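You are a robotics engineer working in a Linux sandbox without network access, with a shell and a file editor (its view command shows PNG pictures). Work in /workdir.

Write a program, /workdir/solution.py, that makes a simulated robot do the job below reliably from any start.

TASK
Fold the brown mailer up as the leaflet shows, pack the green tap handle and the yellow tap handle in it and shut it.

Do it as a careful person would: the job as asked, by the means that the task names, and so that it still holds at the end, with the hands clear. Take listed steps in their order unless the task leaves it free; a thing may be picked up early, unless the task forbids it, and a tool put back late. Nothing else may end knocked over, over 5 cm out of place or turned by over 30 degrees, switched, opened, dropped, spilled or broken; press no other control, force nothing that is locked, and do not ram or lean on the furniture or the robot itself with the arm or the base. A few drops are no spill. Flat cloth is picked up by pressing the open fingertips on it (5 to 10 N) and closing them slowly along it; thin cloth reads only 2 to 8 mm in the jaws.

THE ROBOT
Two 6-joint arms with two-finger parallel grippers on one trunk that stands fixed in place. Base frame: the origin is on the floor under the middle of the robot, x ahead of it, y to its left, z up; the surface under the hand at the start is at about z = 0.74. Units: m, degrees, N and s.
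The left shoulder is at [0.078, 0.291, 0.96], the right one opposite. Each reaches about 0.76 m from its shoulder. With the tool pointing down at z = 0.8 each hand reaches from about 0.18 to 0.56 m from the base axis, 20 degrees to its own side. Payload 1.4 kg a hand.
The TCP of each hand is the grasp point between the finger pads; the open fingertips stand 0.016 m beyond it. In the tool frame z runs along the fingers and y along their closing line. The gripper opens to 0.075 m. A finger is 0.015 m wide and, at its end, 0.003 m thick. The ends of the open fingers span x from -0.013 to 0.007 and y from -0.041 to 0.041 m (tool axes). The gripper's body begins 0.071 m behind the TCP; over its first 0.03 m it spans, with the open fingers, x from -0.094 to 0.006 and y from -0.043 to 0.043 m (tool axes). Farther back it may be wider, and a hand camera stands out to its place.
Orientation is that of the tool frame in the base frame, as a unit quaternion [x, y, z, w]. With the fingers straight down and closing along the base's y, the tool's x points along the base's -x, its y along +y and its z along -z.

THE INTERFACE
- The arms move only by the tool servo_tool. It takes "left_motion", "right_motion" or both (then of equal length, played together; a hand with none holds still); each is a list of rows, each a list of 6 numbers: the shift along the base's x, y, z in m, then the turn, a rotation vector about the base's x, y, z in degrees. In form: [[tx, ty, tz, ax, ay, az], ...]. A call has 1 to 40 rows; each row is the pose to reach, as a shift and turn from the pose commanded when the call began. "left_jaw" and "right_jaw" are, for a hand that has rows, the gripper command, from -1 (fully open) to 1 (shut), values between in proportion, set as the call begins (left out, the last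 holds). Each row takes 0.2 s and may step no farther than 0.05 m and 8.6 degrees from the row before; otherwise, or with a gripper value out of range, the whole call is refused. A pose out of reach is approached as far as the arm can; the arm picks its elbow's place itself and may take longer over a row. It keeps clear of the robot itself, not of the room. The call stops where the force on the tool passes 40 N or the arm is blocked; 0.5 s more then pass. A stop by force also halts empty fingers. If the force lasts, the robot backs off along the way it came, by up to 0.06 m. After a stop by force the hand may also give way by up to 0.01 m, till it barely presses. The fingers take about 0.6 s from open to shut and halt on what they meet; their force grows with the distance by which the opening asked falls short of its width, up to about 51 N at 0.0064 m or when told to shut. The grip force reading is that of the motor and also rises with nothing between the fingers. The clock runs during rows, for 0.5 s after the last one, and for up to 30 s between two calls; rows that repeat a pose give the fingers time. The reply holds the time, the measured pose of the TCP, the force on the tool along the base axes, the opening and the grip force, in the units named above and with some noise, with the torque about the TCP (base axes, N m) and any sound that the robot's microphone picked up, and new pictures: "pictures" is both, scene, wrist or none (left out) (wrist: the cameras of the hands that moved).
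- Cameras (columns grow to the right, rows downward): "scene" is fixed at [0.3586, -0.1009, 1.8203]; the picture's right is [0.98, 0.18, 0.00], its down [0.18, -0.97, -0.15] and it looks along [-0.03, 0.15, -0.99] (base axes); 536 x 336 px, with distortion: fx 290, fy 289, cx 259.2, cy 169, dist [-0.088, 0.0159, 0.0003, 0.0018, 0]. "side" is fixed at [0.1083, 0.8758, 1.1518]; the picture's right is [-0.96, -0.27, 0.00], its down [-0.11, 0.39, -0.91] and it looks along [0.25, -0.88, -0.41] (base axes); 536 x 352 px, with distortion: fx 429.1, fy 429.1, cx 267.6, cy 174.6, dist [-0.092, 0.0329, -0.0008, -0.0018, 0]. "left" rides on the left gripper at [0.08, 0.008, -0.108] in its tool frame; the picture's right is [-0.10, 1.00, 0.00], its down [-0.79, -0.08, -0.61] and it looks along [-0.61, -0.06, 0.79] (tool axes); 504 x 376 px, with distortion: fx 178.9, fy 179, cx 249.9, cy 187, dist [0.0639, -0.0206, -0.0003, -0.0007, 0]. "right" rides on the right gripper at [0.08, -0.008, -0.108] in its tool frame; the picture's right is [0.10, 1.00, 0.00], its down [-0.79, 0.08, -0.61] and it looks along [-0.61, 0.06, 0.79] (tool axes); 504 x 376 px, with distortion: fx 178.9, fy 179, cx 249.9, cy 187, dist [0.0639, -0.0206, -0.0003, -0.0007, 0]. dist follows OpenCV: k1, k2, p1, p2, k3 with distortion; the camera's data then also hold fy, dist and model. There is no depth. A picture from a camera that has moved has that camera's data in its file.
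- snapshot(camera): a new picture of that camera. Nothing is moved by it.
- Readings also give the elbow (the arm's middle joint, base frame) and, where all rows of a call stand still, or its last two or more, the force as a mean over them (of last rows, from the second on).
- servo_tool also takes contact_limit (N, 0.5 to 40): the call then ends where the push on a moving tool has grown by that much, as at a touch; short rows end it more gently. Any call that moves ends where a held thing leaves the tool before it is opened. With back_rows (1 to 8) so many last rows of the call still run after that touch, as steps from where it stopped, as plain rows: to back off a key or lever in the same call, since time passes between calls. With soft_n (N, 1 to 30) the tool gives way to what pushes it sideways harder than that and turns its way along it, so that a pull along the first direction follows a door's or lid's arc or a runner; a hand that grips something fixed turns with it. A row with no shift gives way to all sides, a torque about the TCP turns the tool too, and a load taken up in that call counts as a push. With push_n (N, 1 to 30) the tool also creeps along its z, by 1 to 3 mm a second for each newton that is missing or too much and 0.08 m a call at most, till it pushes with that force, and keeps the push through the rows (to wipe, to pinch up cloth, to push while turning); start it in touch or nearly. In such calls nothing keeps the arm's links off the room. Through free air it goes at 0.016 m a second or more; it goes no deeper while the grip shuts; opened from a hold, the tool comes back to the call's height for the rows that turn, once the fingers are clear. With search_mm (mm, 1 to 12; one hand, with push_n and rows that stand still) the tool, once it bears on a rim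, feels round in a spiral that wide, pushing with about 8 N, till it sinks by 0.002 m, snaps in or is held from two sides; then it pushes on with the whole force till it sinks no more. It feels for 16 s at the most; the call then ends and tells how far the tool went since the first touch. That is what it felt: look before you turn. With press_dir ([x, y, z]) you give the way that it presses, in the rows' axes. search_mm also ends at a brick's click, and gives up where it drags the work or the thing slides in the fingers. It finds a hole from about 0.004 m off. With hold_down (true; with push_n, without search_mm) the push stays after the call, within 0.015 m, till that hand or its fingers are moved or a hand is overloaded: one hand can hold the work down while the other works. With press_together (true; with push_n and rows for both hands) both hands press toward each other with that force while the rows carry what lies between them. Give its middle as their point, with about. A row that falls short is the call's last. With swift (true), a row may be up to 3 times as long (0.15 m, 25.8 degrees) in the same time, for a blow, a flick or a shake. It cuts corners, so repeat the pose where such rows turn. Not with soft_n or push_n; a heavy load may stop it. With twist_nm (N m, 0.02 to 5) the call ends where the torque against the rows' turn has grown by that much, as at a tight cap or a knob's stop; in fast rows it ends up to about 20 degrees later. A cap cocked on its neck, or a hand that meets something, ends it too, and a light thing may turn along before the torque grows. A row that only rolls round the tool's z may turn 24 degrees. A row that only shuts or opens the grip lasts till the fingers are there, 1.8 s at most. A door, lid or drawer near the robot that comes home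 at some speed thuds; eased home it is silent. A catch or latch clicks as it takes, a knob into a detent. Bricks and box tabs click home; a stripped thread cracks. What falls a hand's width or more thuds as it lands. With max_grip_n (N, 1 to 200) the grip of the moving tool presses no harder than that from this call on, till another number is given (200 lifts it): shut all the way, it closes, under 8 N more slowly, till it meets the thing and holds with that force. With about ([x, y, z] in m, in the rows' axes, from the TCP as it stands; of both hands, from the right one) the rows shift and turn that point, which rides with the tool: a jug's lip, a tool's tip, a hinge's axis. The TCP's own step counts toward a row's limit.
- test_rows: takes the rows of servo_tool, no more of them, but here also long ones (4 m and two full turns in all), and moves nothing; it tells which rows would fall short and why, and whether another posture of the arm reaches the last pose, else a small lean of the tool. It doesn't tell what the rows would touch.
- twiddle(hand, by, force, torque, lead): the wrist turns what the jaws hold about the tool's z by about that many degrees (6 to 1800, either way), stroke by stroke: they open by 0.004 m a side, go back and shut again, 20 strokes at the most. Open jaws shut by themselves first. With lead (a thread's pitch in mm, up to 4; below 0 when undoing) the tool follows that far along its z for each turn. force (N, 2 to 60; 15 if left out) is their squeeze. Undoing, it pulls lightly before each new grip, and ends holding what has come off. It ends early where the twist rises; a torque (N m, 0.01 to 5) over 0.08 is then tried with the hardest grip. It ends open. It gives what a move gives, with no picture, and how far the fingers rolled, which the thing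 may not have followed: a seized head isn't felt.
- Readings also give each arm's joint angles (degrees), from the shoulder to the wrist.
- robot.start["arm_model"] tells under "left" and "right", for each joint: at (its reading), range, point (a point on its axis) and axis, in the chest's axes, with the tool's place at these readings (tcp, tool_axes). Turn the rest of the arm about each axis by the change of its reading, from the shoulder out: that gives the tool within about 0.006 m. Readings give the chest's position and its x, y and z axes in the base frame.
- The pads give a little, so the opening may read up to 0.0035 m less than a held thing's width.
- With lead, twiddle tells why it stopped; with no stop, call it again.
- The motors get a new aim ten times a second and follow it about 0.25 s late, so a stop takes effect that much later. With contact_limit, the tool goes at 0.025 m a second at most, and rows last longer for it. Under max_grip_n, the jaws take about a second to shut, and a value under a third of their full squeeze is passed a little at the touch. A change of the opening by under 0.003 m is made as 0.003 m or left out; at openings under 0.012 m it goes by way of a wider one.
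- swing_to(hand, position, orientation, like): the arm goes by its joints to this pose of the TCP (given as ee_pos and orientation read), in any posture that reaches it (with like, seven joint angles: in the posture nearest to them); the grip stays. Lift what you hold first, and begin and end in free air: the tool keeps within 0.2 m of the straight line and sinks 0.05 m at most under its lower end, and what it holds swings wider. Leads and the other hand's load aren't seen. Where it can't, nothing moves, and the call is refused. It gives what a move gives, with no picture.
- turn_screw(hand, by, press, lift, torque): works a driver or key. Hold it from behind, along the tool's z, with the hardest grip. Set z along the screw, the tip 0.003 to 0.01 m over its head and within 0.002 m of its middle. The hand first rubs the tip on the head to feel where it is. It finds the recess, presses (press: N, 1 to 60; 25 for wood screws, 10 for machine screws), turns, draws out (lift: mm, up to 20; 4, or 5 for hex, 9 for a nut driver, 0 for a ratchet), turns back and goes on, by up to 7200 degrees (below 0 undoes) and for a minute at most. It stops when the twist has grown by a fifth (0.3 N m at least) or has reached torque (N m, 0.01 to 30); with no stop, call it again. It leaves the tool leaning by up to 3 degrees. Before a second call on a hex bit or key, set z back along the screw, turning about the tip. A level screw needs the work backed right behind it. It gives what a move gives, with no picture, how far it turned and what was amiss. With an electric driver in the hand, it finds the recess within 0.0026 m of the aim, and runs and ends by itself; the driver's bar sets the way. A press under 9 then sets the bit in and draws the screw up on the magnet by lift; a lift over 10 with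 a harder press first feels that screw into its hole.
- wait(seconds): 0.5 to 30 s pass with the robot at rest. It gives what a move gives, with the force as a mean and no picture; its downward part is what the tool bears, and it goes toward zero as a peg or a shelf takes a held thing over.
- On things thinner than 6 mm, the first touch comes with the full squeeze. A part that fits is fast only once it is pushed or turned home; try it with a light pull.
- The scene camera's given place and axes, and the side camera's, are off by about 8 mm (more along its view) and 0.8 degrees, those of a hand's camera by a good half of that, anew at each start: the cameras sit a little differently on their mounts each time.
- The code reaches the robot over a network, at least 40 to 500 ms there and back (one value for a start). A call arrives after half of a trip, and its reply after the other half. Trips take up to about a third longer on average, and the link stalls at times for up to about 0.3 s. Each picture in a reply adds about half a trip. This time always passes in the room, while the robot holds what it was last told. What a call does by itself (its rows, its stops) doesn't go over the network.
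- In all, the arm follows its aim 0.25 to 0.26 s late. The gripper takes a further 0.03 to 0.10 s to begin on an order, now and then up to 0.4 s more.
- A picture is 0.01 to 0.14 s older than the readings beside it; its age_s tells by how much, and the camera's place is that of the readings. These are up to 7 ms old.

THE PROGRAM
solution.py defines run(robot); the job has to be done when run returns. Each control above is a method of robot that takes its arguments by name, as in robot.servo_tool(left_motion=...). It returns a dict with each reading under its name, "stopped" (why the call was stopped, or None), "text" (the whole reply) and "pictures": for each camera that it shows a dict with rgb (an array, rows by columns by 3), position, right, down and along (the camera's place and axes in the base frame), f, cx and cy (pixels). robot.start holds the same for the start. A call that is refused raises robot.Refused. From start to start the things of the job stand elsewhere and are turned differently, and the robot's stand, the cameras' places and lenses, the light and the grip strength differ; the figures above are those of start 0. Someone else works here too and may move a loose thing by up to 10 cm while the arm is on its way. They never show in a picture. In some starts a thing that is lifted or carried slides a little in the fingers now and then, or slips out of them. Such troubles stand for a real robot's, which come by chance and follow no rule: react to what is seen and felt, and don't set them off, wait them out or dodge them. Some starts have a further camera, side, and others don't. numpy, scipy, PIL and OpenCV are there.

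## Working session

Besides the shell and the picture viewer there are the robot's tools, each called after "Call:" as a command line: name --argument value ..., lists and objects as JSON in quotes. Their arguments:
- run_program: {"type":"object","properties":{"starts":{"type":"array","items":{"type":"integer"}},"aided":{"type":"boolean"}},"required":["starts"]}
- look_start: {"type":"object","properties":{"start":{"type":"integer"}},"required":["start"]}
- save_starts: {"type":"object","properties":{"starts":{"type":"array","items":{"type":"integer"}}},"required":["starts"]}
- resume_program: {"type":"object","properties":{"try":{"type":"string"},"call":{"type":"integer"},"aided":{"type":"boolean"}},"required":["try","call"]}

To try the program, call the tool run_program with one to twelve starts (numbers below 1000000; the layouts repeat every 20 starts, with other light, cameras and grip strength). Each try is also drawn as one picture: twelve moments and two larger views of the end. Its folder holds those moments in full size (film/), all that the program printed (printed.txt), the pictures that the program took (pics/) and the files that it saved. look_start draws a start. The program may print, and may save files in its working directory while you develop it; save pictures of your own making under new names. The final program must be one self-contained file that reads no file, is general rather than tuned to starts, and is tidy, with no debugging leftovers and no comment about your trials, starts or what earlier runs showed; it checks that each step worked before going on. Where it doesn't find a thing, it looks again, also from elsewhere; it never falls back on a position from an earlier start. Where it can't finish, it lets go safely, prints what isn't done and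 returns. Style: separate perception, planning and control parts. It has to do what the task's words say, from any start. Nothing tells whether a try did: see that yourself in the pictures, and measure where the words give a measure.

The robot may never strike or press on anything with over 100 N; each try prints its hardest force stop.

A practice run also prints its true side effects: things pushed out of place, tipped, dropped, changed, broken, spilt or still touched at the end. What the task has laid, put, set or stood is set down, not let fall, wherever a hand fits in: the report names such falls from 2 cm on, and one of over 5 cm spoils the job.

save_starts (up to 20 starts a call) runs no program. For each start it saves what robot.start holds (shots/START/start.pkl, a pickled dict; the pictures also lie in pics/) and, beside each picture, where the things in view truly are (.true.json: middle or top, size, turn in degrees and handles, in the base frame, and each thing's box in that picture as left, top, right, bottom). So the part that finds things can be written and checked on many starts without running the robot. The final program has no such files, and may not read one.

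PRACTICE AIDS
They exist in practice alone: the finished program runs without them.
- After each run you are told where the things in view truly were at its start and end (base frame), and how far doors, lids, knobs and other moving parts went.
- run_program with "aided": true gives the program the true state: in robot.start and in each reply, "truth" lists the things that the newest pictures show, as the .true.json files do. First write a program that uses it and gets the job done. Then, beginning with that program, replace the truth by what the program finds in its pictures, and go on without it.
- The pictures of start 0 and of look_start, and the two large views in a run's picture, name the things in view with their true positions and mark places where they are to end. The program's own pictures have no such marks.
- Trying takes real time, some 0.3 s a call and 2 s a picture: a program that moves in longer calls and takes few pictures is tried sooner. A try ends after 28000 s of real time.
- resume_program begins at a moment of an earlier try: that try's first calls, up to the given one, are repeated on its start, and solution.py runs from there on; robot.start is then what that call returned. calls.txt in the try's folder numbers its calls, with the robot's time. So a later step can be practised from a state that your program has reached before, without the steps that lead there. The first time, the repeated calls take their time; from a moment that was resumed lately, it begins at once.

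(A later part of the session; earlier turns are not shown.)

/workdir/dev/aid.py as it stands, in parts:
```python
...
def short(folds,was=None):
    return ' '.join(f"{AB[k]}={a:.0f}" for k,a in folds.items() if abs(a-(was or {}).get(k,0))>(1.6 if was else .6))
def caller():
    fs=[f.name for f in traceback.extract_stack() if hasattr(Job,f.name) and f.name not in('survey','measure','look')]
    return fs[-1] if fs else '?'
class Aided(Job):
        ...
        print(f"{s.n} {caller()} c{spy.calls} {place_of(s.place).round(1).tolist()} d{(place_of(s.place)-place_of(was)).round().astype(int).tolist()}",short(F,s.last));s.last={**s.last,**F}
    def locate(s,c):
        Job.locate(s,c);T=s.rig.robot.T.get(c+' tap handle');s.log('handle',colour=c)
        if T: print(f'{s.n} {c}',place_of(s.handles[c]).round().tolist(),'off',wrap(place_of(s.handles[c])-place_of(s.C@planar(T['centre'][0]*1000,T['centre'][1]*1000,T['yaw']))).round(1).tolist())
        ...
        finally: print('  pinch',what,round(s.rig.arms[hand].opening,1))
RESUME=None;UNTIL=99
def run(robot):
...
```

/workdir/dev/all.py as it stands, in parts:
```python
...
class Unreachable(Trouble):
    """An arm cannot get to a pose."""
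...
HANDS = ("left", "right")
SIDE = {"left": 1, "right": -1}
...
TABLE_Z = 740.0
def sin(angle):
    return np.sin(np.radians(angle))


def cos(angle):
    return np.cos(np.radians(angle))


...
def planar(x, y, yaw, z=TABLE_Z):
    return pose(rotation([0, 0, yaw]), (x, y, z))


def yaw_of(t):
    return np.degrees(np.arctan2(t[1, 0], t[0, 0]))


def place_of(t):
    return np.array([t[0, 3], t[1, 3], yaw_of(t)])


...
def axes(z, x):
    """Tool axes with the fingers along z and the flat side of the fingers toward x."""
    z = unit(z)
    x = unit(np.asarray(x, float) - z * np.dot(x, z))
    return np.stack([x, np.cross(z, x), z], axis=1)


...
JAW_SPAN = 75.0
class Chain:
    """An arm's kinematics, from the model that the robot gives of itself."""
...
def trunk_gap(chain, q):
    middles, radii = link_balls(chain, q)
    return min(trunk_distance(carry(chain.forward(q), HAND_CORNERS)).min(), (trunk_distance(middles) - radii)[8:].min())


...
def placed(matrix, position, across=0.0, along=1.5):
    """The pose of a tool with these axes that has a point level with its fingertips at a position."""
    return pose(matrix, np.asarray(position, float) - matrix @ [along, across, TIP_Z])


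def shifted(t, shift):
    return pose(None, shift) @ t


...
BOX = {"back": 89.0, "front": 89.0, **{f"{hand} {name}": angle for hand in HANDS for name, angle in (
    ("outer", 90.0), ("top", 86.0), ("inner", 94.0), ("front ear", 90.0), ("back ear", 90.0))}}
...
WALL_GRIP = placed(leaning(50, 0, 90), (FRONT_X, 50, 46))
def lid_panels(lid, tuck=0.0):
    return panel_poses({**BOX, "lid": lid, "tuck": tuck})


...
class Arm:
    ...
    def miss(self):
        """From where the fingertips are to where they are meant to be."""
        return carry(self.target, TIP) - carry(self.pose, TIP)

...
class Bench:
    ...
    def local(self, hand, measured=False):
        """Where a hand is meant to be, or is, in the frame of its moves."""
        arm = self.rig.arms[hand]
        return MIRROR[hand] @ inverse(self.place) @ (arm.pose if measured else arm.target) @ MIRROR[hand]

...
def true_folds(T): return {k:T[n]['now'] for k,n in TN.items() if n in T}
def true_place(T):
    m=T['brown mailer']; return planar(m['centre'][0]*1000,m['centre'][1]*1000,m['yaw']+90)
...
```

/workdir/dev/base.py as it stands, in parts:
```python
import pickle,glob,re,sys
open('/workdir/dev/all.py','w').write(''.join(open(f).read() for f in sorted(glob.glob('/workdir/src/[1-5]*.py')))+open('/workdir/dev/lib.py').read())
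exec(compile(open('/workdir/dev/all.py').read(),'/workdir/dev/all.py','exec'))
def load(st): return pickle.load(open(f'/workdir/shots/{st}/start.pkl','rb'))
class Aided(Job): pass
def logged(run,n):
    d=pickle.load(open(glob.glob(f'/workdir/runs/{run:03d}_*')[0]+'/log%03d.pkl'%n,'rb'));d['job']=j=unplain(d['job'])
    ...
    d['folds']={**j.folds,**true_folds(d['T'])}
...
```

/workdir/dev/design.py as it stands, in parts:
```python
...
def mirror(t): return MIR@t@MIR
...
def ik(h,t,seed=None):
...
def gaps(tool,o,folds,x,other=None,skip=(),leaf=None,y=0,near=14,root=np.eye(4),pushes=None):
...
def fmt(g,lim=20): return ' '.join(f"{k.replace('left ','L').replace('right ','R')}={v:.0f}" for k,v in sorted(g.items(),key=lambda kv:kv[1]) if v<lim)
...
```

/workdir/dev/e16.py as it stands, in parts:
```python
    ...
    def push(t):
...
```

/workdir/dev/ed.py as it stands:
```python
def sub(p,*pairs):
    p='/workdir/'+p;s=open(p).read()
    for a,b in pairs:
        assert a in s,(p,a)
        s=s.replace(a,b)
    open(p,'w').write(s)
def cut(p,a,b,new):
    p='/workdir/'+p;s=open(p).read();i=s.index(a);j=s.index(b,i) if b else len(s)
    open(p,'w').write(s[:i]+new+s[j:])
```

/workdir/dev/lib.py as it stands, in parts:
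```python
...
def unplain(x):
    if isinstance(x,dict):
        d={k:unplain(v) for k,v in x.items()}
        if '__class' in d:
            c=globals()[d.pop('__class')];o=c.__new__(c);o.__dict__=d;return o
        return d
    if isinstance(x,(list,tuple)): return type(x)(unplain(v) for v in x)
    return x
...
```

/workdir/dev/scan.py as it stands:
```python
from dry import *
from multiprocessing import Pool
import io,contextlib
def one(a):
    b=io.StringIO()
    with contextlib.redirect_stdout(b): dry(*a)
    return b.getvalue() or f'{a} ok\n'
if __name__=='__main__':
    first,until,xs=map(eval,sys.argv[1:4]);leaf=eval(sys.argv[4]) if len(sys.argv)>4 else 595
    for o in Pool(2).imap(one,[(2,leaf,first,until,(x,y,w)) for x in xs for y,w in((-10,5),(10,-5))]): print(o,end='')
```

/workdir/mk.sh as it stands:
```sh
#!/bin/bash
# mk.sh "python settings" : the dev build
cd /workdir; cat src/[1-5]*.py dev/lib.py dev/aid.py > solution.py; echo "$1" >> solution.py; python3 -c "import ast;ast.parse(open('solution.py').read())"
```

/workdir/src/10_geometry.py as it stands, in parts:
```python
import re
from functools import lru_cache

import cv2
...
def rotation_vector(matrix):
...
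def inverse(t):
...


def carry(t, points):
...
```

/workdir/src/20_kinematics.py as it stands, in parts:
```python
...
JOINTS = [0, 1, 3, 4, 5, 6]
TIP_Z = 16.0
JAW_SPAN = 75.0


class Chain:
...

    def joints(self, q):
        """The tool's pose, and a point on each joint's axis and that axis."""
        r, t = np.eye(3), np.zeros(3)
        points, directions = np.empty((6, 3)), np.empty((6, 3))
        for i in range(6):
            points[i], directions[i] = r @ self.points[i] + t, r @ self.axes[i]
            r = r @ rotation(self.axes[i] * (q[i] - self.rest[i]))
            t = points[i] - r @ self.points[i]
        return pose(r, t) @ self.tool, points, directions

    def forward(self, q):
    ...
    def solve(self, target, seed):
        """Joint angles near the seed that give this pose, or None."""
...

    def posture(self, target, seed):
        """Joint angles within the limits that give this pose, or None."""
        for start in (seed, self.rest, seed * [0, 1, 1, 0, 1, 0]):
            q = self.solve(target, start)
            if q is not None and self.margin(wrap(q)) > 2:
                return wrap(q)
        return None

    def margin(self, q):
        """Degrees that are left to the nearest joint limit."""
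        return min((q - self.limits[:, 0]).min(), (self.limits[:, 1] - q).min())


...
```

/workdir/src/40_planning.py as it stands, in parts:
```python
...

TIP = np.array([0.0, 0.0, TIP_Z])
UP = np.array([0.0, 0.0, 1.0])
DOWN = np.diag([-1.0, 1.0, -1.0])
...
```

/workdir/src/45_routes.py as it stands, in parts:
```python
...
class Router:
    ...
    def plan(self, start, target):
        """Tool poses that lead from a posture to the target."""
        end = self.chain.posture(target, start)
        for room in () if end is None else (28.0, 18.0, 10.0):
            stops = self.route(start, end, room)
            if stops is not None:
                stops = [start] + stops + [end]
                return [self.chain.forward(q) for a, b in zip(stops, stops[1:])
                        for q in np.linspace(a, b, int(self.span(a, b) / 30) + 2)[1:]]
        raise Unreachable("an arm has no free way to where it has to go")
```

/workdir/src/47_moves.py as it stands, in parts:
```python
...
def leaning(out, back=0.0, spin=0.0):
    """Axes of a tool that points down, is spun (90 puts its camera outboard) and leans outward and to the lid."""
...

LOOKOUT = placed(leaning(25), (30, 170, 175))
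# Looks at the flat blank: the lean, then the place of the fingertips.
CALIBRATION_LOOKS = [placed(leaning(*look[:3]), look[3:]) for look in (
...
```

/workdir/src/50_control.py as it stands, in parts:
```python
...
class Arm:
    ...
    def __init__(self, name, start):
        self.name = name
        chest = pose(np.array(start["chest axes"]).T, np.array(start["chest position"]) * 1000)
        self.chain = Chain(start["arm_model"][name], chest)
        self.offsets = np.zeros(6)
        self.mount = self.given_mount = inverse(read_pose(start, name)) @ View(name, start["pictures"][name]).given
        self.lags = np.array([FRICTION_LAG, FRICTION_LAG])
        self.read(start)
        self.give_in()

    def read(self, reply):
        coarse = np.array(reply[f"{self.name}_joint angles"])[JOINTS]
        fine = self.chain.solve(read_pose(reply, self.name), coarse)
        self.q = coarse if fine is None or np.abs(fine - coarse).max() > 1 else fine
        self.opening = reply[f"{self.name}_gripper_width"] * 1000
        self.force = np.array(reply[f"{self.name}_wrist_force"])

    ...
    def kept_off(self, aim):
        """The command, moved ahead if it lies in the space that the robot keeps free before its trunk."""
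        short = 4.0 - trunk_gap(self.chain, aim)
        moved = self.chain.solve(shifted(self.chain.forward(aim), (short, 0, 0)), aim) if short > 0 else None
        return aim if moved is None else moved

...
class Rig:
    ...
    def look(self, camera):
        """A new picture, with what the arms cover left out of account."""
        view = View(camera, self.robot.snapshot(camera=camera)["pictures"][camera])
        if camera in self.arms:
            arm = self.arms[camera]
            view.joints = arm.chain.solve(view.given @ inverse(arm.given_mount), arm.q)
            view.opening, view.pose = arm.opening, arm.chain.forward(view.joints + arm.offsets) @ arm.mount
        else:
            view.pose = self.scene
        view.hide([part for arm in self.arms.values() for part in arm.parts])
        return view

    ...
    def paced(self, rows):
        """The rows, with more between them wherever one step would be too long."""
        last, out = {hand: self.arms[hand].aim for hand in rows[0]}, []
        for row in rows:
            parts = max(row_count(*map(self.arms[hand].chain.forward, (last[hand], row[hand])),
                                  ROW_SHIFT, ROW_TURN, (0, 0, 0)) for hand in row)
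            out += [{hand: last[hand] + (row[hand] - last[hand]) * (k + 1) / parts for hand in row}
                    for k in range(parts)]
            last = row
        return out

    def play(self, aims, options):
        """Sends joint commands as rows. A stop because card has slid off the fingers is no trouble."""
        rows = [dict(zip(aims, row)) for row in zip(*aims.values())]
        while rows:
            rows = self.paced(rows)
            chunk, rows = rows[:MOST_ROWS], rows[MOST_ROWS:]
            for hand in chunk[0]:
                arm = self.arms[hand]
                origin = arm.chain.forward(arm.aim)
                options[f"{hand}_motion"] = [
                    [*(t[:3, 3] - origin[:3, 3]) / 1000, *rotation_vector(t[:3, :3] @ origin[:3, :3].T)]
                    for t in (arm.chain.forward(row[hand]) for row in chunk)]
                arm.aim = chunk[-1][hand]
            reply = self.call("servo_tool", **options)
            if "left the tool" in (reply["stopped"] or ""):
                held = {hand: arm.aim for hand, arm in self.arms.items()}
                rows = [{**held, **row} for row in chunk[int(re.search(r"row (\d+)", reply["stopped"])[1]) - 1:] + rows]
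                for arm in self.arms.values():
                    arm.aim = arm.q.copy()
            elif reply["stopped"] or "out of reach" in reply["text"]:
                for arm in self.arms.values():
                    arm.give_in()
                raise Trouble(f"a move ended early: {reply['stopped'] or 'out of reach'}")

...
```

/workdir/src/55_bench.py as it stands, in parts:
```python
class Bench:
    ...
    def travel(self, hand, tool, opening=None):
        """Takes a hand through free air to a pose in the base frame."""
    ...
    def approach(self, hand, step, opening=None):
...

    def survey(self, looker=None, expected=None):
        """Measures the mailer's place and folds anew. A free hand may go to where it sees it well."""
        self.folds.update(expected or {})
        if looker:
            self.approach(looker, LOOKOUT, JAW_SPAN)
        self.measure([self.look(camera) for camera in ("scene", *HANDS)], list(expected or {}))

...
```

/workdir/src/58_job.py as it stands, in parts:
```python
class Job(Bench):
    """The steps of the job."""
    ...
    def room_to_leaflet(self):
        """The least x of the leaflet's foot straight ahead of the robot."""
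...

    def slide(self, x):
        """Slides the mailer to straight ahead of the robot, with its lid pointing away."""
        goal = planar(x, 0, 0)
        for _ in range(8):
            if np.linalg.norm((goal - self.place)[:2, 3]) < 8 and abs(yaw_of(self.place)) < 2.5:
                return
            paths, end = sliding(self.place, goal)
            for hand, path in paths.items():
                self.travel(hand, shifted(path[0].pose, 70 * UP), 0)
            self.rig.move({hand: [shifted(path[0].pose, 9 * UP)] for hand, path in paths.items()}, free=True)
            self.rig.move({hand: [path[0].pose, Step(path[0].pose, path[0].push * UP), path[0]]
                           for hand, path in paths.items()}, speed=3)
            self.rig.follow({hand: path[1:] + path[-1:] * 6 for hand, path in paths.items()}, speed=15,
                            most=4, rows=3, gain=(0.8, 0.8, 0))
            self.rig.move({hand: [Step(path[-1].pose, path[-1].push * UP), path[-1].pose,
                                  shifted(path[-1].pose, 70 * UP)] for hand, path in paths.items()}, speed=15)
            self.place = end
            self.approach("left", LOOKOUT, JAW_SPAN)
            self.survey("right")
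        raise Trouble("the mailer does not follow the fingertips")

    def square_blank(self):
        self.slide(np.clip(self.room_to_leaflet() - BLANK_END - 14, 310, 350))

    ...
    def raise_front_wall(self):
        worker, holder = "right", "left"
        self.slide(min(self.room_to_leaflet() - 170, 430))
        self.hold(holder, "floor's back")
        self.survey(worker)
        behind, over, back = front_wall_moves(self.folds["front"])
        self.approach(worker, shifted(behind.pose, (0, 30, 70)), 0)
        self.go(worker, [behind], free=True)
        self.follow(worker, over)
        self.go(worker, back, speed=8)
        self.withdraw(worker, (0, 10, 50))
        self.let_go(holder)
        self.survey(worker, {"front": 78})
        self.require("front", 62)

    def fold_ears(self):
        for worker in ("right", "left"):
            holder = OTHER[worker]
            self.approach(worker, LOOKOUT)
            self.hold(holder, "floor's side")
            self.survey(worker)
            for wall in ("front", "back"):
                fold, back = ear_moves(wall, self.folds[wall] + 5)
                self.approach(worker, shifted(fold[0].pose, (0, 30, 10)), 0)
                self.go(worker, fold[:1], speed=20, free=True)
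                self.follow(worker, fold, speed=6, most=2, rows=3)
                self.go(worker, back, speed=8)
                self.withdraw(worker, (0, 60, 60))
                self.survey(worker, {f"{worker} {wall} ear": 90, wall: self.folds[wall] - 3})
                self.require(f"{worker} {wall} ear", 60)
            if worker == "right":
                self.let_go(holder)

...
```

```bash
cd /workdir/dev; python3 - <<'E'
from ed import *
cut('src/20_kinematics.py','    def posture(self','    def margin(self','''    def reach(self, target, seed, leeway=0.0):
        """Joint angles near the seed and within the limits that give this pose, or None.
        At a limit the fingertips keep their place, and the tool may be turned by the leeway."""
        def errors(q):
            tool = self.forward(q)
            return np.r_[5 * (carry(tool, TIP) - carry(target, TIP)), rotation_vector(target @ inverse(tool))]

        q = self.solve(target, seed)
        if q is not None and self.margin(q) > 2:
            return q
        if leeway:
            low, high = (self.limits + [2, -2]).T
            fit = least_squares(errors, np.clip(seed, low + 0.1, high - 0.1), bounds=(low, high), max_nfev=30)
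            return fit.x if np.linalg.norm(fit.fun) < leeway else None

    def posture(self, target, seed, leeway=0.0):
        """Any joint angles within the limits that give this pose, or None."""
        seeds = (seed, self.rest, seed * [0, 1, 1, 0, 1, 0])
        found = (self.reach(target, start, allowed) for allowed in (0.0, leeway) for start in seeds)
        return next((q for q in found if q is not None), None)

''')
sub('src/20_kinematics.py',("TIP_Z = 16.0\n","TIP_Z = 16.0\nTIP = np.array([0.0, 0.0, TIP_Z])\nLEEWAY = 8.0\n"),
('''    def joints(self, q):
        """The tool's pose, and a point on each joint's axis and that axis."""
        r, t''','''    def joints(self, q):
        """The tool's pose, and a point on each joint's axis and that axis."""
        r, t'''),
('''    def joints(self, q):''','''    def corrected(self, offsets):
        """The chain of an arm whose joints truly stand so far beyond their readings."""
        chain = copy(self)
        chain.rest = self.rest - offsets
        return chain

    def joints(self, q):'''))
sub('src/10_geometry.py',("import re\n","import re\nfrom copy import copy\n"))
sub('src/40_planning.py',("TIP = np.array([0.0, 0.0, TIP_Z])\n",""))
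sub('src/45_routes.py',("end = self.chain.posture(target, start)","end = self.chain.posture(target, start, LEEWAY)"))
E
grep -n "offsets" ../src/*.py
```

```text
../src/20_kinematics.py:23:    def corrected(self, offsets):
../src/20_kinematics.py:26:        chain.rest = self.rest - offsets
../src/30_perception.py:81:def strongest(response, offsets):
../src/30_perception.py:88:    return offsets[k] + shift * (offsets[1] - offsets[0]), b, k
../src/30_perception.py:137:    offsets = np.arange(-reach - 4, reach + 4.01, 0.5)
../src/30_perception.py:138:    line = uv[:, None] + normals[:, None] * offsets[:, None]
../src/30_perception.py:141:    offset, strength, k = strongest(fall, offsets[7:-7])
../src/30_perception.py:204:        offsets = np.arange(-reach - 3, reach + 3.01, 0.5)
../src/30_perception.py:205:        profile = np.exp(sample(bright, uv[:, None] + normals[:, None] * offsets[:, None]))
../src/30_perception.py:206:        offset, _, _ = strongest(gaussian_filter1d(profile, 2, axis=1, order=1)[:, 5:-5], offsets[5:-5])
../src/35_calibration.py:2:    """Joint offsets and camera mounts of both arms, and the blank's pose, from the hands' views of it.
../src/35_calibration.py:29:    """Joint offsets and camera mounts of both arms, and the blank's pose, from each hand's views of it."""
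../src/35_calibration.py:37:        offsets, mounts, blank, misfits = fit_arms(arms, sightings, fingers, blank)
../src/35_calibration.py:38:        guesses = [inverse(arms[hand].chain.forward(view.joints + offsets[hand]) @ mounts[hand]) @ blank
../src/35_calibration.py:43:    return offsets, mounts, blank
../src/50_control.py:26:        self.offsets = np.zeros(6)
../src/50_control.py:45:        return self.chain.forward(self.q + self.offsets)
../src/50_control.py:49:        return self.chain.forward(self.goal + self.offsets)
../src/50_control.py:53:        return arm_parts(self.chain, self.q + self.offsets, self.opening)
../src/50_control.py:62:        goals, q = [], self.goal + self.offsets
../src/50_control.py:65:            if q is None or self.chain.margin(q - self.offsets) < 1.5:
../src/50_control.py:67:            goals.append(q - self.offsets)
../src/50_control.py:131:            view.opening, view.pose = arm.opening, arm.chain.forward(view.joints + arm.offsets) @ arm.mount
../src/55_bench.py:43:        path = self.router(hand, opening or 0.0, self.obstacles()).plan(arm.goal + arm.offsets, tool)
../src/58_job.py:28:        offsets, mounts, self.place = calibrate_arms(self.rig.arms, views, self.place)
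../src/58_job.py:30:            arm.offsets, arm.mount = offsets[hand], mounts[hand]
```

```bash
cd /workdir/dev; python3 - <<'E'
from ed import *
sub('src/50_control.py',
("""        self.chain = Chain(start["arm_model"][name], chest)
        self.offsets = np.zeros(6)
""","""        self.chain = self.nominal = Chain(start["arm_model"][name], chest)
"""),
("fine = self.chain.solve(read_pose","fine = self.nominal.solve(read_pose"),
("self.chain.forward(self.q + self.offsets)","self.chain.forward(self.q)"),
("self.chain.forward(self.goal + self.offsets)","self.chain.forward(self.goal)"),
("self.q + self.offsets, self.opening","self.q, self.opening"),
("""        goals, q = [], self.goal + self.offsets
        for step in steps:
            q = self.chain.solve(step.pose, q)
            if q is None or self.chain.margin(q - self.offsets) < 1.5:
                raise Unreachable(f"the {self.name} arm cannot reach a pose that it needs")
            goals.append(q - self.offsets)
        return np.array(goals)
""","""        goals = [self.goal]
        for step in steps:
            goals.append(self.chain.reach(step.pose, goals[-1], LEEWAY))
            if goals[-1] is None:
                raise Unreachable(f"the {self.name} arm cannot reach a pose that it needs")
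        return np.array(goals[1:])
"""),
("trunk_gap(self.chain, aim)","trunk_gap(self.nominal, aim)"),
("self.chain.solve(shifted(self.chain.forward(aim), (short","self.nominal.solve(shifted(self.nominal.forward(aim), (short"),
("view.joints = arm.chain.solve(","view.joints = arm.nominal.solve("),
("arm.chain.forward(view.joints + arm.offsets)","arm.chain.forward(view.joints)"),
("self.arms[hand].chain.forward, (last","self.arms[hand].nominal.forward, (last"),
("origin = arm.chain.forward(arm.aim)","origin = arm.nominal.forward(arm.aim)"),
("(arm.chain.forward(row[hand]) for row","(arm.nominal.forward(row[hand]) for row"))
sub('src/55_bench.py',("arm.goal + arm.offsets","arm.goal"),
("self.approach(looker, LOOKOUT, JAW_SPAN)","self.look_out(looker)"),
("    def survey(self","""    def look_out(self, hand):
        self.travel(hand, lookout(hand, self.place), JAW_SPAN)

    def survey(self"""))
sub('src/58_job.py',("arm.offsets, arm.mount = offsets[hand], mounts[hand]","arm.chain, arm.mount = arm.nominal.corrected(offsets[hand]), mounts[hand]"),
('self.approach("left", LOOKOUT, JAW_SPAN)','self.look_out("left")'),("self.approach(worker, LOOKOUT)","self.look_out(worker)"),
("    def slide(self, x):\n","    def slide(self, x, yaw=0.0):\n"),("goal = planar(x, 0, 0)","goal = planar(x, 0, yaw)"),
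("abs(yaw_of(self.place)) < 2.5","abs(yaw_of(self.place) - yaw) < 2"),("14, 310, 350))","14, 312, 345), -2.5)"),
("self.room_to_leaflet() - 170, 430","self.room_to_leaflet() - 168, 426"))
sub('src/47_moves.py',("LOOKOUT = placed(leaning(25), (30, 170, 175))\n",'''def lookout(hand, place):
    """A pose in the base frame from which a hand's camera sees all of the mailer."""
    return placed(leaning(25 * SIDE[hand]),
                  (np.clip(place[0, 3] + 30, 340, 450), np.clip(place[1, 3], -60, 60) + 170 * SIDE[hand], TABLE_Z + 175))


'''))
sub('dev/lib.py',("o.__dict__=d;return o","o.__dict__=d\n            if 'offsets' in d: o.nominal=o.chain;o.chain=o.chain.corrected(d.pop('offsets'))\n            return o"))
E
python3 scan.py 5 6 320,; python3 scan.py 6 14 440,; cd ..;  ./mk.sh "RESUME=('068_start2',11);UNTIL=99"
```

```text
(2, 320, -10, 5) 5 raise_back_wall/approach:1706 {'leaf': 1}
(2, 320, -10, 5) 5 raise_back_wall:1707 {'leaf': 1}
(2, 320, -10, 5) 5 raise_back_wall:1708 {'leaf': 1}
(2, 320, -10, 5) 5 raise_back_wall/withdraw:1715 {'joint': 1}
(2, 320, -10, 5) 5 raise_back_wall/survey/look_out:1717 {'joint': 6}
(2, 320, 10, -5) 5 raise_back_wall:1707 {'leaf': 18}
(2, 320, 10, -5) 5 raise_back_wall:1708 {'leaf': 18}
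(2, 440, -10, 5) 7 fold_ears/approach:1743 {'leaf': 9}
(2, 440, -10, 5) 7 fold_ears:1744 {'leaf': 8}
(2, 440, -10, 5) 7 fold_ears:1745 {'leaf': 9}
(2, 440, 10, -5) 7 fold_ears:1744 {'leaf': 19}
(2, 440, 10, -5) 7 fold_ears:1745 {'leaf': 19}
(2, 440, 10, -5) 8 roll_first_side/press_ears/approach:1805 {'joint': 4}
(2, 440, 10, -5) 8 roll_first_side/press_ears:1805 {'joint': 5}
(2, 440, 10, -5) 8 roll_first_side/withdraw:1808 {'joint': 5}
```

Call:
resume_program --try "068_start2" --call 590 --aided true

```text
start 2: the program ran to its end; ended at 1345 s after 183 calls; force stops 0; side effects: none; picture: runs/069_start2/film.png
truly, at the start (base frame, m): brown mailer middle [0.292, 0.077, 0.741], turned -116.0 degrees; green tap handle middle [0.539, 0.387, 0.749], turned -50.0 degrees; brown mailer inside top [0.295, 0.075, 0.743], turned -116.0 degrees; yellow tap handle middle [0.473, -0.218, 0.749], turned -41.0 degrees; brown mailer left inner wall middle [0.378, 0.258, 0.741], turned to -0.0 degrees (shut 90.0, open 0.0); brown mailer right inner wall middle [0.205, -0.104, 0.741], turned to -0.0 degrees (shut 90.0, open 0.0); brown mailer left front ear middle [0.272, 0.222, 0.741], turned to -0.0 degrees (shut 90.0, open 0.0); brown mailer left wall top middle [0.364, 0.228, 0.741], turned to -0.0 degrees (shut 90.0, open 0.0); brown mailer right lid wing middle [0.389, -0.096, 0.741], turned to 0.0 degrees (shut 90.0, open 0.0); brown mailer right wall top middle [0.219, -0.074, 0.741], turned to -0.0 degrees (shut 90.0, open 0.0); brown mailer right back ear middle [0.311, -0.068, 0.741], turned to 0.0 degrees (shut 90.0, open 0.0); brown mailer left outer wall middle [0.35, 0.198, 0.741], turned to -0.0 degrees (shut 90.0, open 0.0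)
truly, at the end (base frame, m): brown mailer middle [0.364, -0.003, 0.741], turned -88.0 degrees; green tap handle middle [0.385, -0.003, 0.752], turned -88.0 degrees; brown mailer inside top [0.368, -0.003, 0.743], turned -88.0 degrees; yellow tap handle middle [0.347, -0.006, 0.752], turned 85.0 degrees; brown mailer left back ear middle [0.389, 0.098, 0.77], turned to 89.5 degrees (shut 90.0, open 0.0); brown mailer left wall top middle [0.361, 0.097, 0.803], turned to 82.8 degrees (shut 90.0, open 0.0); brown mailer left lid wing middle [0.358, 0.087, 0.815], turned to 95.1 degrees (shut 90.0, open 0.0); brown mailer left inner wall middle [0.361, 0.094, 0.774], turned to 96.5 degrees (shut 90.0, open 0.0); brown mailer left outer wall middle [0.361, 0.101, 0.772], turned to 89.6 degrees (shut 90.0, open 0.0); brown mailer left front ear middle [0.332, 0.096, 0.77], turned to 89.5 degrees (shut 90.0, open 0.0); brown mailer back wall middle [0.415, -0.001, 0.772], turned to 91.2 degrees (shut 90.0, open 0.0); brown mailer lid middle [0.375, -0.002, 0.833], turned to 51.5 degrees (shut 90.0, open 0.0); brown mailer right lid wing middle [0.365, -0.092, 0.815], turned to 96.3 degrees (shut 90.0, open 0.0); brown mailer right wall top middle [0.368, -0.103, 0.803], turned to 83.4 degrees (shut 90.0, open 0.0); brown mailer front wall middle [0.313, -0.005, 0.772], turned to 90.5 degrees (shut 90.0, open 0.0); brown mailer right outer wall middle [0.368, -0.106, 0.772], turned to 89.6 degrees (shut 90.0, open 0.0)
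truly, parts that move: brown mailer left inner wall turns from 90 (shut) to 0 (open) degrees: -0 at the start, -0 to 110.1 on the way, 96.5 at the end; brown mailer right inner wall turns from 90 (shut) to 0 (open) degrees: -0 at the start, -0.1 to 109.8 on the way, 95.9 at the end; brown mailer left front ear turns from 90 (shut) to 0 (open) degrees: -0 at the start, -2.7 to 158.5 on the way, 89.5 at the end; brown mailer left wall top turns from 90 (shut) to 0 (open) degrees: -0 at the start, -0 to 98.8 on the way, 82.8 at the end; brown mailer right lid wing turns from 90 (shut) to 0 (open) degrees: 0 at the start, 0 to 172 on the way, 96.3 at the end; brown mailer right wall top turns from 90 (shut) to 0 (open) degrees: -0 at the start, -0 to 98.7 on the way, 83.4 at the end; brown mailer right back ear turns from 90 (shut) to 0 (open) degrees: 0 at the start, -23.5 to 158.4 on the way, 89.5 at the end; brown mailer left outer wall turns from 90 (shut) to 0 (open) degrees: -0 at the start, -0.1 to 90.4 on the way, 89.6 at the end
== 11 fold the tuck flap call 590 t 0
42 fold_tuck c594 [432.1, -8.8, 3.3] d[0, 0, 0] 
  pinch the front wall 2.5
43 fold_tuck c611 [383.6, 9.0, -2.7] d[-1, 1, 0] 
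  pinch the tuck flap 2.2
44 fold_tuck c625 [381.6, 10.0, -1.7] d[-2, 1, 1] lid=-3 tuck=52
== 12 fold the wings call 626 t 1129
  pinch a folded wing 5.9
45 fold_wing c658 [381.6, 10.0, -1.7] d[0, 0, 0] lid=-5 Lw=95
46 fold_wings c665 [382.6, 10.0, -1.7] d[1, 0, 0] 
  pinch the front wall 2.5
47 fold_wings c679 [386.0, -6.9, 3.3] d[1, 1, 0] 
  pinch a folded wing 6.2
48 fold_wing c708 [386.0, -6.9, 3.3] d[0, 0, 0] Rw=96
== 13 shut the lid call 717 t 1264
49 shut_lid c721 [362.8, -0.4, 0.3] d[1, 0, 0] tuck=48
50 shut_lid c730 [362.8, -0.4, 0.3] d[0, 0, 0] 
51 shut_lid c773 [371.8, 0.8, 3.3] d[9, 1, 3] lid=52
TROUBLE the crease of the lid stands at 52 degrees ['shut_lid:1909', 'require:1519']
```

```bash
cd /workdir; ls runs/069_start2/pics | tail -12; ls runs/069_start2/film; cat dev/lid.py | sed -n 50,76p
```

```text
789_scene.json
789_scene.png
790_left.json
790_left.png
791_right.json
791_right.png
832_scene.json
832_scene.png
833_left.json
833_left.png
834_right.json
834_right.png
00_206s.png
01_257s.png
02_305s.png
03_384s.png
04_477s.png
05_590s.png
06_691s.png
07_853s.png
08_1057s.png
09_1175s.png
10_1250s.png
11_1345s.png
def backstop(L,o,F=0,clear=0,v=28):
    return pushing('back',BOX,(BACK_X+42,v),(46,20,25),F,clear)
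def shut(L,h,v=-12,rho=34,Mt=170,w=46):
    o=OTHER[h]
    def G(l,t,lean,Ml=0,share=1,clear=0):
        Q=panel_poses(FF(l,t));P=Q['tuck']; R=leaning(18,lean,90); p=carry(P,[TUCK_X+rho,v,-clear-1])
        A=[(-(p-c)[2],(p-c)[0]) for c in (carry(P,[TUCK_X,v,1.5]),carry(Q['lid'],[LID_X,v,1.5]))]
        f=np.linalg.solve(A,[Mt,Ml])*share
        return Step(placed(R,p,(1.5,(w/2+1.2)*np.sign(-R[0,1]),16)),(f[0],0,f[1]))
    l=L.folds['lid']
    travel(L,o,shifted(backstop(L,o,0,16).pose,[0,60,10]),0); L.go(o,[backstop(L,o,0,12)],speed=15); L.rig.settle(o); L.go(o,[backstop(L,o)],speed=4); L.see('stop')
    travel(L,h,G(l,48,-18,clear=28).pose,w); L.rig.settle(h)
    L.go(h,[G(l,48,-14,0,0,4),G(l,52,-14,0,.3)],speed=5)
    for k in ((l+4,70,-12,80),(l+8,90,-10,90),(14,108,-8,90),(24,116,-10,90),(35,116,-15,90),(45,116,-22,90),(54,116,-30,90),(60,114,-35,90),(66,110,-40,90)):
        g=G(*k); L.go(o,[backstop(L,o,max(g.push[0]-1,0))])
        L.follow(h,[g],most=3); L.see('l%d'%k[0])
    L.checkpoint('tucked')
    def B(l,r,lean,F):
        R=leaning(18,lean,90); p=carry(panel_poses(FF(l))['lid'],[LID_X+r,v,-1])
        return Step(placed(R,p,(1.5,(w/2+1.2)*np.sign(R[0,1]),16)),(0,0,-F))
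    L.go(o,[backstop(L,o)])
    L.go(h,[B(68,72,-25,1)],speed=5); L.see('over')
    L.go(h,[B(78,72,-12,4)],speed=5); L.see('78')
    L.go(h,[B(88,72,-8,6)],speed=5); L.see('88'); print(L.snd())
    L.go(h,[B(91,72,-8,12)],speed=5); L.see('91'); print(L.snd())
    t=L.local(h); L.go(h,[t,shifted(t,[0,0,80])],speed=8); L.see('free'); print(L.rig.clicks)
    L.rig.call('wait',seconds=10); L.see('later')
```

View /workdir/runs/069_start2/film.png

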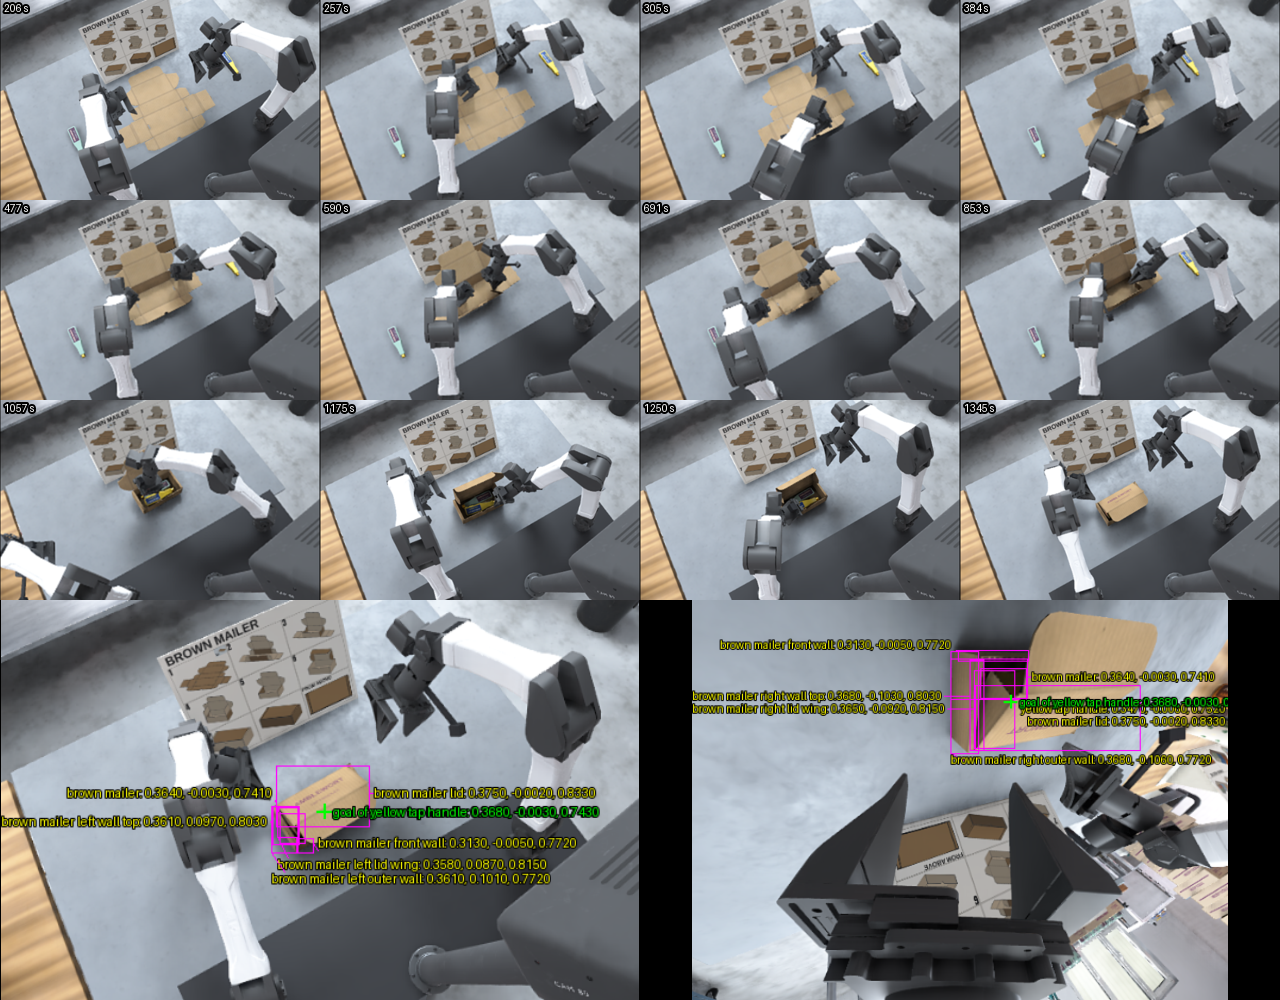

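```bash
cd /workdir/dev; python3 - <<'E'
from ed import *
sub('dev/aid.py',("    def locate(s,c):","""    def peek(s,hand):
        if caller() not in TRACE: return
        spy=s.rig.robot;spy.T={}
        for c in PEEK: spy.snapshot(camera=c)
        F=true_folds(spy.T);P=place_of(inverse(s.place)@s.C@true_place(spy.T)).round() if 'brown mailer' in spy.T else ''
        print(f'   c{spy.calls}',hand[0],P,short(F,s.last),*[f"{h[0]}:{carry(s.local(h,True),TIP).round().astype(int)}m{a.miss.round().astype(int)}p{a.push.round().astype(int)}" for h,a in s.rig.arms.items()]);s.last={**s.last,**F}
    def go(s,hand,*a,**k):
        Job.go(s,hand,*a,**k)
        if hand in GOES: s.peek(hand)
    def follow(s,hand,*a,**k): Job.follow(s,hand,*a,**k);s.peek(hand)
    def locate(s,c):"""),("RESUME=None;","TRACE=();PEEK=HANDS;GOES=HANDS;RESUME=None;"),("not in('survey','measure','look')","not in('survey','measure','look','go','follow','__init__')"))
E
cd ..; ./mk.sh "RESUME=('069_start2',13);TRACE=('shut_lid',);GOES=('right',)"
```

```text
(no output)
```

Call:
resume_program --try "069_start2" --call 717 --aided true

```text
start 2: the program ran to its end; ended at 1346 s after 83 calls; force stops 0; side effects: none; picture: runs/070_start2/film.png
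truly, at the start (base frame, m): brown mailer middle [0.292, 0.077, 0.741], turned -116.0 degrees; green tap handle middle [0.539, 0.387, 0.749], turned -50.0 degrees; brown mailer inside top [0.295, 0.075, 0.743], turned -116.0 degrees; yellow tap handle middle [0.473, -0.218, 0.749], turned -41.0 degrees; brown mailer left inner wall middle [0.378, 0.258, 0.741], turned to -0.0 degrees (shut 90.0, open 0.0); brown mailer right inner wall middle [0.205, -0.104, 0.741], turned to -0.0 degrees (shut 90.0, open 0.0); brown mailer left front ear middle [0.272, 0.222, 0.741], turned to -0.0 degrees (shut 90.0, open 0.0); brown mailer left wall top middle [0.364, 0.228, 0.741], turned to -0.0 degrees (shut 90.0, open 0.0); brown mailer right lid wing middle [0.389, -0.096, 0.741], turned to 0.0 degrees (shut 90.0, open 0.0); brown mailer right wall top middle [0.219, -0.074, 0.741], turned to -0.0 degrees (shut 90.0, open 0.0); brown mailer right back ear middle [0.311, -0.068, 0.741], turned to 0.0 degrees (shut 90.0, open 0.0); brown mailer left outer wall middle [0.35, 0.198, 0.741], turned to -0.0 degrees (shut 90.0, open 0.0)
truly, at the end (base frame, m): brown mailer middle [0.367, -0.002, 0.741], turned -86.0 degrees; green tap handle middle [0.388, -0.002, 0.752], turned -86.0 degrees; brown mailer inside top [0.371, -0.002, 0.743], turned -86.0 degrees; yellow tap handle middle [0.35, -0.005, 0.752], turned 86.0 degrees; brown mailer left wall top middle [0.36, 0.098, 0.803], turned to 82.8 degrees (shut 90.0, open 0.0); brown mailer left lid wing middle [0.358, 0.087, 0.815], turned to 95.1 degrees (shut 90.0, open 0.0); brown mailer left inner wall middle [0.36, 0.094, 0.774], turned to 96.5 degrees (shut 90.0, open 0.0); brown mailer left outer wall middle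 [0.36, 0.101, 0.772], turned to 89.6 degrees (shut 90.0, open 0.0); brown mailer back wall middle [0.418, 0.002, 0.772], turned to 91.2 degrees (shut 90.0, open 0.0); brown mailer lid middle [0.377, -0.001, 0.832], turned to 52.1 degrees (shut 90.0, open 0.0); brown mailer right lid wing middle [0.37, -0.092, 0.815], turned to 96.3 degrees (shut 90.0, open 0.0); brown mailer right wall top middle [0.374, -0.102, 0.803], turned to 83.4 degrees (shut 90.0, open 0.0); brown mailer front wall middle [0.316, -0.006, 0.772], turned to 90.6 degrees (shut 90.0, open 0.0); brown mailer tuck flap middle [0.311, -0.006, 0.859], turned to 44.0 degrees (shut 90.0, open 0.0); brown mailer right outer wall middle [0.374, -0.105, 0.772], turned to 89.6 degrees (shut 90.0, open 0.0); brown mailer right inner wall middle [0.374, -0.098, 0.774], turned to 95.9 degrees (shut 90.0, open 0.0)
truly, parts that move: brown mailer left inner wall turns from 90 (shut) to 0 (open) degrees: -0 at the start, -0 to 96.5 on the way, 96.5 at the end; brown mailer right inner wall turns from 90 (shut) to 0 (open) degrees: -0 at the start, -0 to 95.9 on the way, 95.9 at the end; brown mailer left front ear turns from 90 (shut) to 0 (open) degrees: -0 at the start, -0 to 89.4 on the way, 89.4 at the end; brown mailer left wall top turns from 90 (shut) to 0 (open) degrees: -0 at the start, -0 to 82.8 on the way, 82.8 at the end; brown mailer right lid wing turns from 90 (shut) to 0 (open) degrees: 0 at the start, 0 to 172 on the way, 96.3 at the end; brown mailer right wall top turns from 90 (shut) to 0 (open) degrees: -0 at the start, -0 to 83.4 on the way, 83.4 at the end; brown mailer right back ear turns from 90 (shut) to 0 (open) degrees: 0 at the start, 0 to 89.4 on the way, 89.4 at the end; brown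 mailer left outer wall turns from 90 (shut) to 0 (open) degrees: -0 at the start, -0 to 89.6 on the way, 89.6 at the end
== 13 shut the lid call 717 t 0
49 shut_lid c721 [362.8, -0.4, 0.3] d[1, 0, 0] tuck=48
50 shut_lid c729 [362.8, -0.4, 0.3] d[0, 0, 0] 
   c736 r [-0. -0. -0.] lid=-3 tuck=54 l:[61 28 44]m[0 0 0]p[0 0 0] r:[ 64  -9 187]m[1 3 8]p[ 0  0 -3]
   c742 r [-0. -0. -0.] lid=8 tuck=58 l:[61 28 43]m[0 0 0]p[0 0 0] r:[ 48 -10 177]m[1 3 6]p[ 0  0 -3]
   c747 r [-0. -0. -0.] lid=15 tuck=81 l:[62 28 43]m[-1  0  1]p[0 0 0] r:[ 35  -9 164]m[4 3 4]p[ 1  0 -4]
   c753 r [ 1.  1. -0.] lid=30 tuck=90 l:[60 27 45]m[ 1  1 -1]p[-1  0  0] r:[ 15 -10 146]m[10  3  0]p[ 4  1 -6]
   c758 r [6. 0. 2.] lid=42 tuck=92 l:[62 26 44]m[-1  1  0]p[-2  0  0] r:[  6  -8 132]m[10  5  0]p[ 6  1 -5]
   c763 r [6. 0. 3.] lid=53 l:[62 26 42]m[-1  2  2]p[-3  0  0] r:[ -6  -8 118]m[10  5  4]p[ 6  1 -5]
   c768 r [ 7. -1.  3.] lid=64 tuck=86 l:[62 26 42]m[-1  2  2]p[-3  0  0] r:[-15  -7 104]m[10  5  7]p[ 7  1 -4]
   c773 r [ 7. -1.  3.] lid=71 tuck=83 l:[63 26 42]m[-2  2  2]p[-4  0  0] r:[-21  -7  95]m[8 5 6]p[ 7  1 -3]
   c777 r [ 8. -1.  4.] lid=76 tuck=78 l:[63 26 42]m[-3  2  2]p[-4  0  0] r:[-24  -6  89]m[5 5 5]p[ 5  0 -2]
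   c781 r [ 8. -1.  4.] lid=80 tuck=75 l:[63 26 42]m[-2  2  2]p[-4  0  0] r:[-27  -5  83]m[2 5 4]p[ 5  0 -1]
   c785 r [13.  2.  5.] lid=73 tuck=59 l:[68 28 44]m[-8  0 -1]p[0 0 0] r:[-34 -13  84]m[-1  2 -1]p[ 0  0 -1]
   c788 r [13.  2.  5.] lid=81 tuck=52 l:[68 28 44]m[-7  0 -1]p[0 0 0] r:[-38 -13  72]m[-3  1  5]p[ 0  0 -4]
   c791 r [13.  2.  5.] lid=86 tuck=45 l:[68 28 44]m[-7  0 -1]p[0 0 0] r:[-39 -12  66]m[-4  2  0]p[ 0  0 -6]
   c794 r [13.  2.  5.] tuck=36 l:[68 28 44]m[-7  0 -1]p[0 0 0] r:[-40 -12  64]m[-3  2 -1]p[  0   0 -12]
51 shut_lid c800 [374.8, 1.8, 5.3] d[12, 2, 5] lid=52 tuck=44
TROUBLE the crease of the lid stands at 52 degrees ['shut_lid:1909', 'require:1519']
```

```bash
cd /workdir/dev; cat > h6.py <<'E'
from design import *
def ont(lid,tuck,a=62,x=246,y=62):
    t=lid_panels(lid,tuck)['tuck'];return placed(t[:3,:3]@axes((-cos(a),-sin(a),0),(-sin(a),cos(a),0)),carry(t,(x,y,1.5)))
for X in (385,405):
  root=planar(0,8,-3,0)
  for a in (62,54):
    for l,t in ((-5,0),(-38,112),(-60,140),(-70,150),(-75,160),(-65,160),(-20,100),(0,84),(19,68),(25,72)):
        tool=root@ont(l,t,a);q=ik('left',planar(X,0,0)@tool)
        print(X,a,(l,t),q.round() if q is not None else None,fmt(gaps(tool,2,{**BOX,'lid':l,'tuck':t},X,other=(mirror(root@mirror(WALL_GRIP)),2),leaf=595,root=root,skip=('tuck',)),25))
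E
python3 h6.py
```

```text
385 62 (-5, 0) [ 13.  33.  82.  52.  29. -69.] 
385 62 (-38, 112) [ 17.  33. 143. -74.  41. -84.] joint=14
385 62 (-60, 140) [ 16.  47. 136. -86.  41. -86.] joint=2 Lwing=7 lid=17 Ltop=25
385 62 (-70, 150) [ 16.  51. 134. -87.  40. -86.] Lwing=-1 joint=1 Ltop=10 Louter=11 lid=12 Linner=12 Lback ear=14 back=17 Lfront ear=24
385 62 (-75, 160) [ 16.  58. 131. -95.  40. -88.] joint=-7 Louter=-1 Lwing=-1 Linner=-1 Lback ear=-0 Ltop=-0 lid=4 Lfront ear=6 back=11
385 62 (-65, 160) [  16.   63.  130. -106.   41.  -91.] joint=-18 Louter=-1 Lwing=-1 Linner=-1 Lfront ear=-1 Ltop=-1 Lback ear=-1 lid=4 back=11
385 62 (-20, 100) [ 18.  32. 151. -85.  43. -86.] joint=3
385 62 (0, 84) [ 20.  34. 159. -98.  45. -87.] joint=-10 trunk=14
385 62 (19, 68) [  23.   41.  165. -113.   48.  -88.] joint=-25 trunk=-21
385 62 (25, 72) None joint=-50
385 54 (-5, 0) [ 15.  34.  76.  59.  37. -69.] 
385 54 (-38, 112) [ 21.  30. 146. -74.  53. -84.] joint=14
385 54 (-60, 140) [ 20.  46. 140. -87.  53. -86.] joint=1 Lwing=13 lid=19 Ltop=24 Louter=24
385 54 (-70, 150) [ 19.  50. 137. -89.  52. -86.] joint=-1 Lwing=2 Ltop=8 Louter=9 Linner=10 Lback ear=12 lid=13 back=14 Lfront ear=24
385 54 (-75, 160) [ 19.  57. 134. -97.  52. -88.] joint=-9 Louter=-1 Linner=-1 Lwing=-1 Lback ear=-1 Ltop=0 lid=6 Lfront ear=6 back=8 front=25
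385 54 (-65, 160) [  20.   63.  133. -109.   53.  -91.] joint=-21 Louter=-1 Linner=-1 Ltop=-1 Lback ear=-1 Lwing=-1 Lfront ear=-0 lid=6 back=7 front=25
385 54 (-20, 100) [ 23.  30. 154. -86.  56. -85.] joint=2
385 54 (0, 84) [ 26.  33. 161. -99.  59. -87.] joint=-11 trunk=-2
385 54 (19, 68) [  30.   42.  167. -116.   62.  -88.] trunk=-37 joint=-28
385 54 (25, 72) None joint=-50
405 62 (-5, 0) [ 12.  38.  74.  57.  28. -70.] 
405 62 (-38, 112) [ 16.  34. 139. -71.  40. -84.] joint=17
405 62 (-60, 140) [ 15.  48. 132. -82.  40. -86.] joint=6 Lwing=7 lid=17 Ltop=25
405 62 (-70, 150) [ 15.  52. 129. -83.  39. -87.] Lwing=-1 joint=5 Ltop=10 Louter=11 lid=12 Linner=12 Lback ear=14 back=17 Lfront ear=24
405 62 (-75, 160) [ 15.  58. 126. -90.  40. -88.] joint=-2 Louter=-1 Lwing=-1 Linner=-1 Lback ear=-0 Ltop=-0 lid=4 Lfront ear=6 back=11
405 62 (-65, 160) [  15.   63.  126. -102.   40.  -91.] joint=-14 Louter=-1 Lwing=-1 Linner=-1 Lfront ear=-1 Ltop=-1 Lback ear=-1 lid=4 back=11
405 62 (-20, 100) [ 17.  33. 146. -82.  42. -86.] joint=6
405 62 (0, 84) [ 19.  34. 154. -93.  44. -87.] joint=-5
405 62 (19, 68) [  21.   40.  161. -108.   46.  -88.] joint=-20 trunk=-1
405 62 (25, 72) [  22.   56.  158. -128.   47.  -93.] joint=-40 trunk=-10
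405 54 (-5, 0) [ 15.  39.  68.  63.  36. -70.] joint=25
405 54 (-38, 112) [ 20.  32. 142. -71.  52. -84.] joint=17
405 54 (-60, 140) [ 19.  46. 135. -83.  51. -86.] joint=5 Lwing=13 lid=19 Ltop=24 Louter=24
405 54 (-70, 150) [ 18.  51. 132. -85.  51. -86.] Lwing=2 joint=3 Ltop=8 Louter=9 Linner=10 Lback ear=12 lid=13 back=14 Lfront ear=24
405 54 (-75, 160) [ 18.  57. 130. -93.  51. -88.] joint=-5 Louter=-1 Linner=-1 Lwing=-1 Lback ear=-1 Ltop=0 lid=6 Lfront ear=6 back=8 front=25
405 54 (-65, 160) [  19.   63.  128. -105.   52.  -91.] joint=-17 Louter=-1 Linner=-1 Ltop=-1 Lback ear=-1 Lwing=-1 Lfront ear=-0 lid=6 back=7 front=25
405 54 (-20, 100) [ 21.  31. 149. -83.  54. -86.] joint=5
405 54 (0, 84) [ 24.  33. 157. -95.  57. -87.] joint=-7 trunk=16
405 54 (19, 68) [  27.   40.  163. -110.   60.  -88.] joint=-22 trunk=-18
405 54 (25, 72) None joint=-50
```

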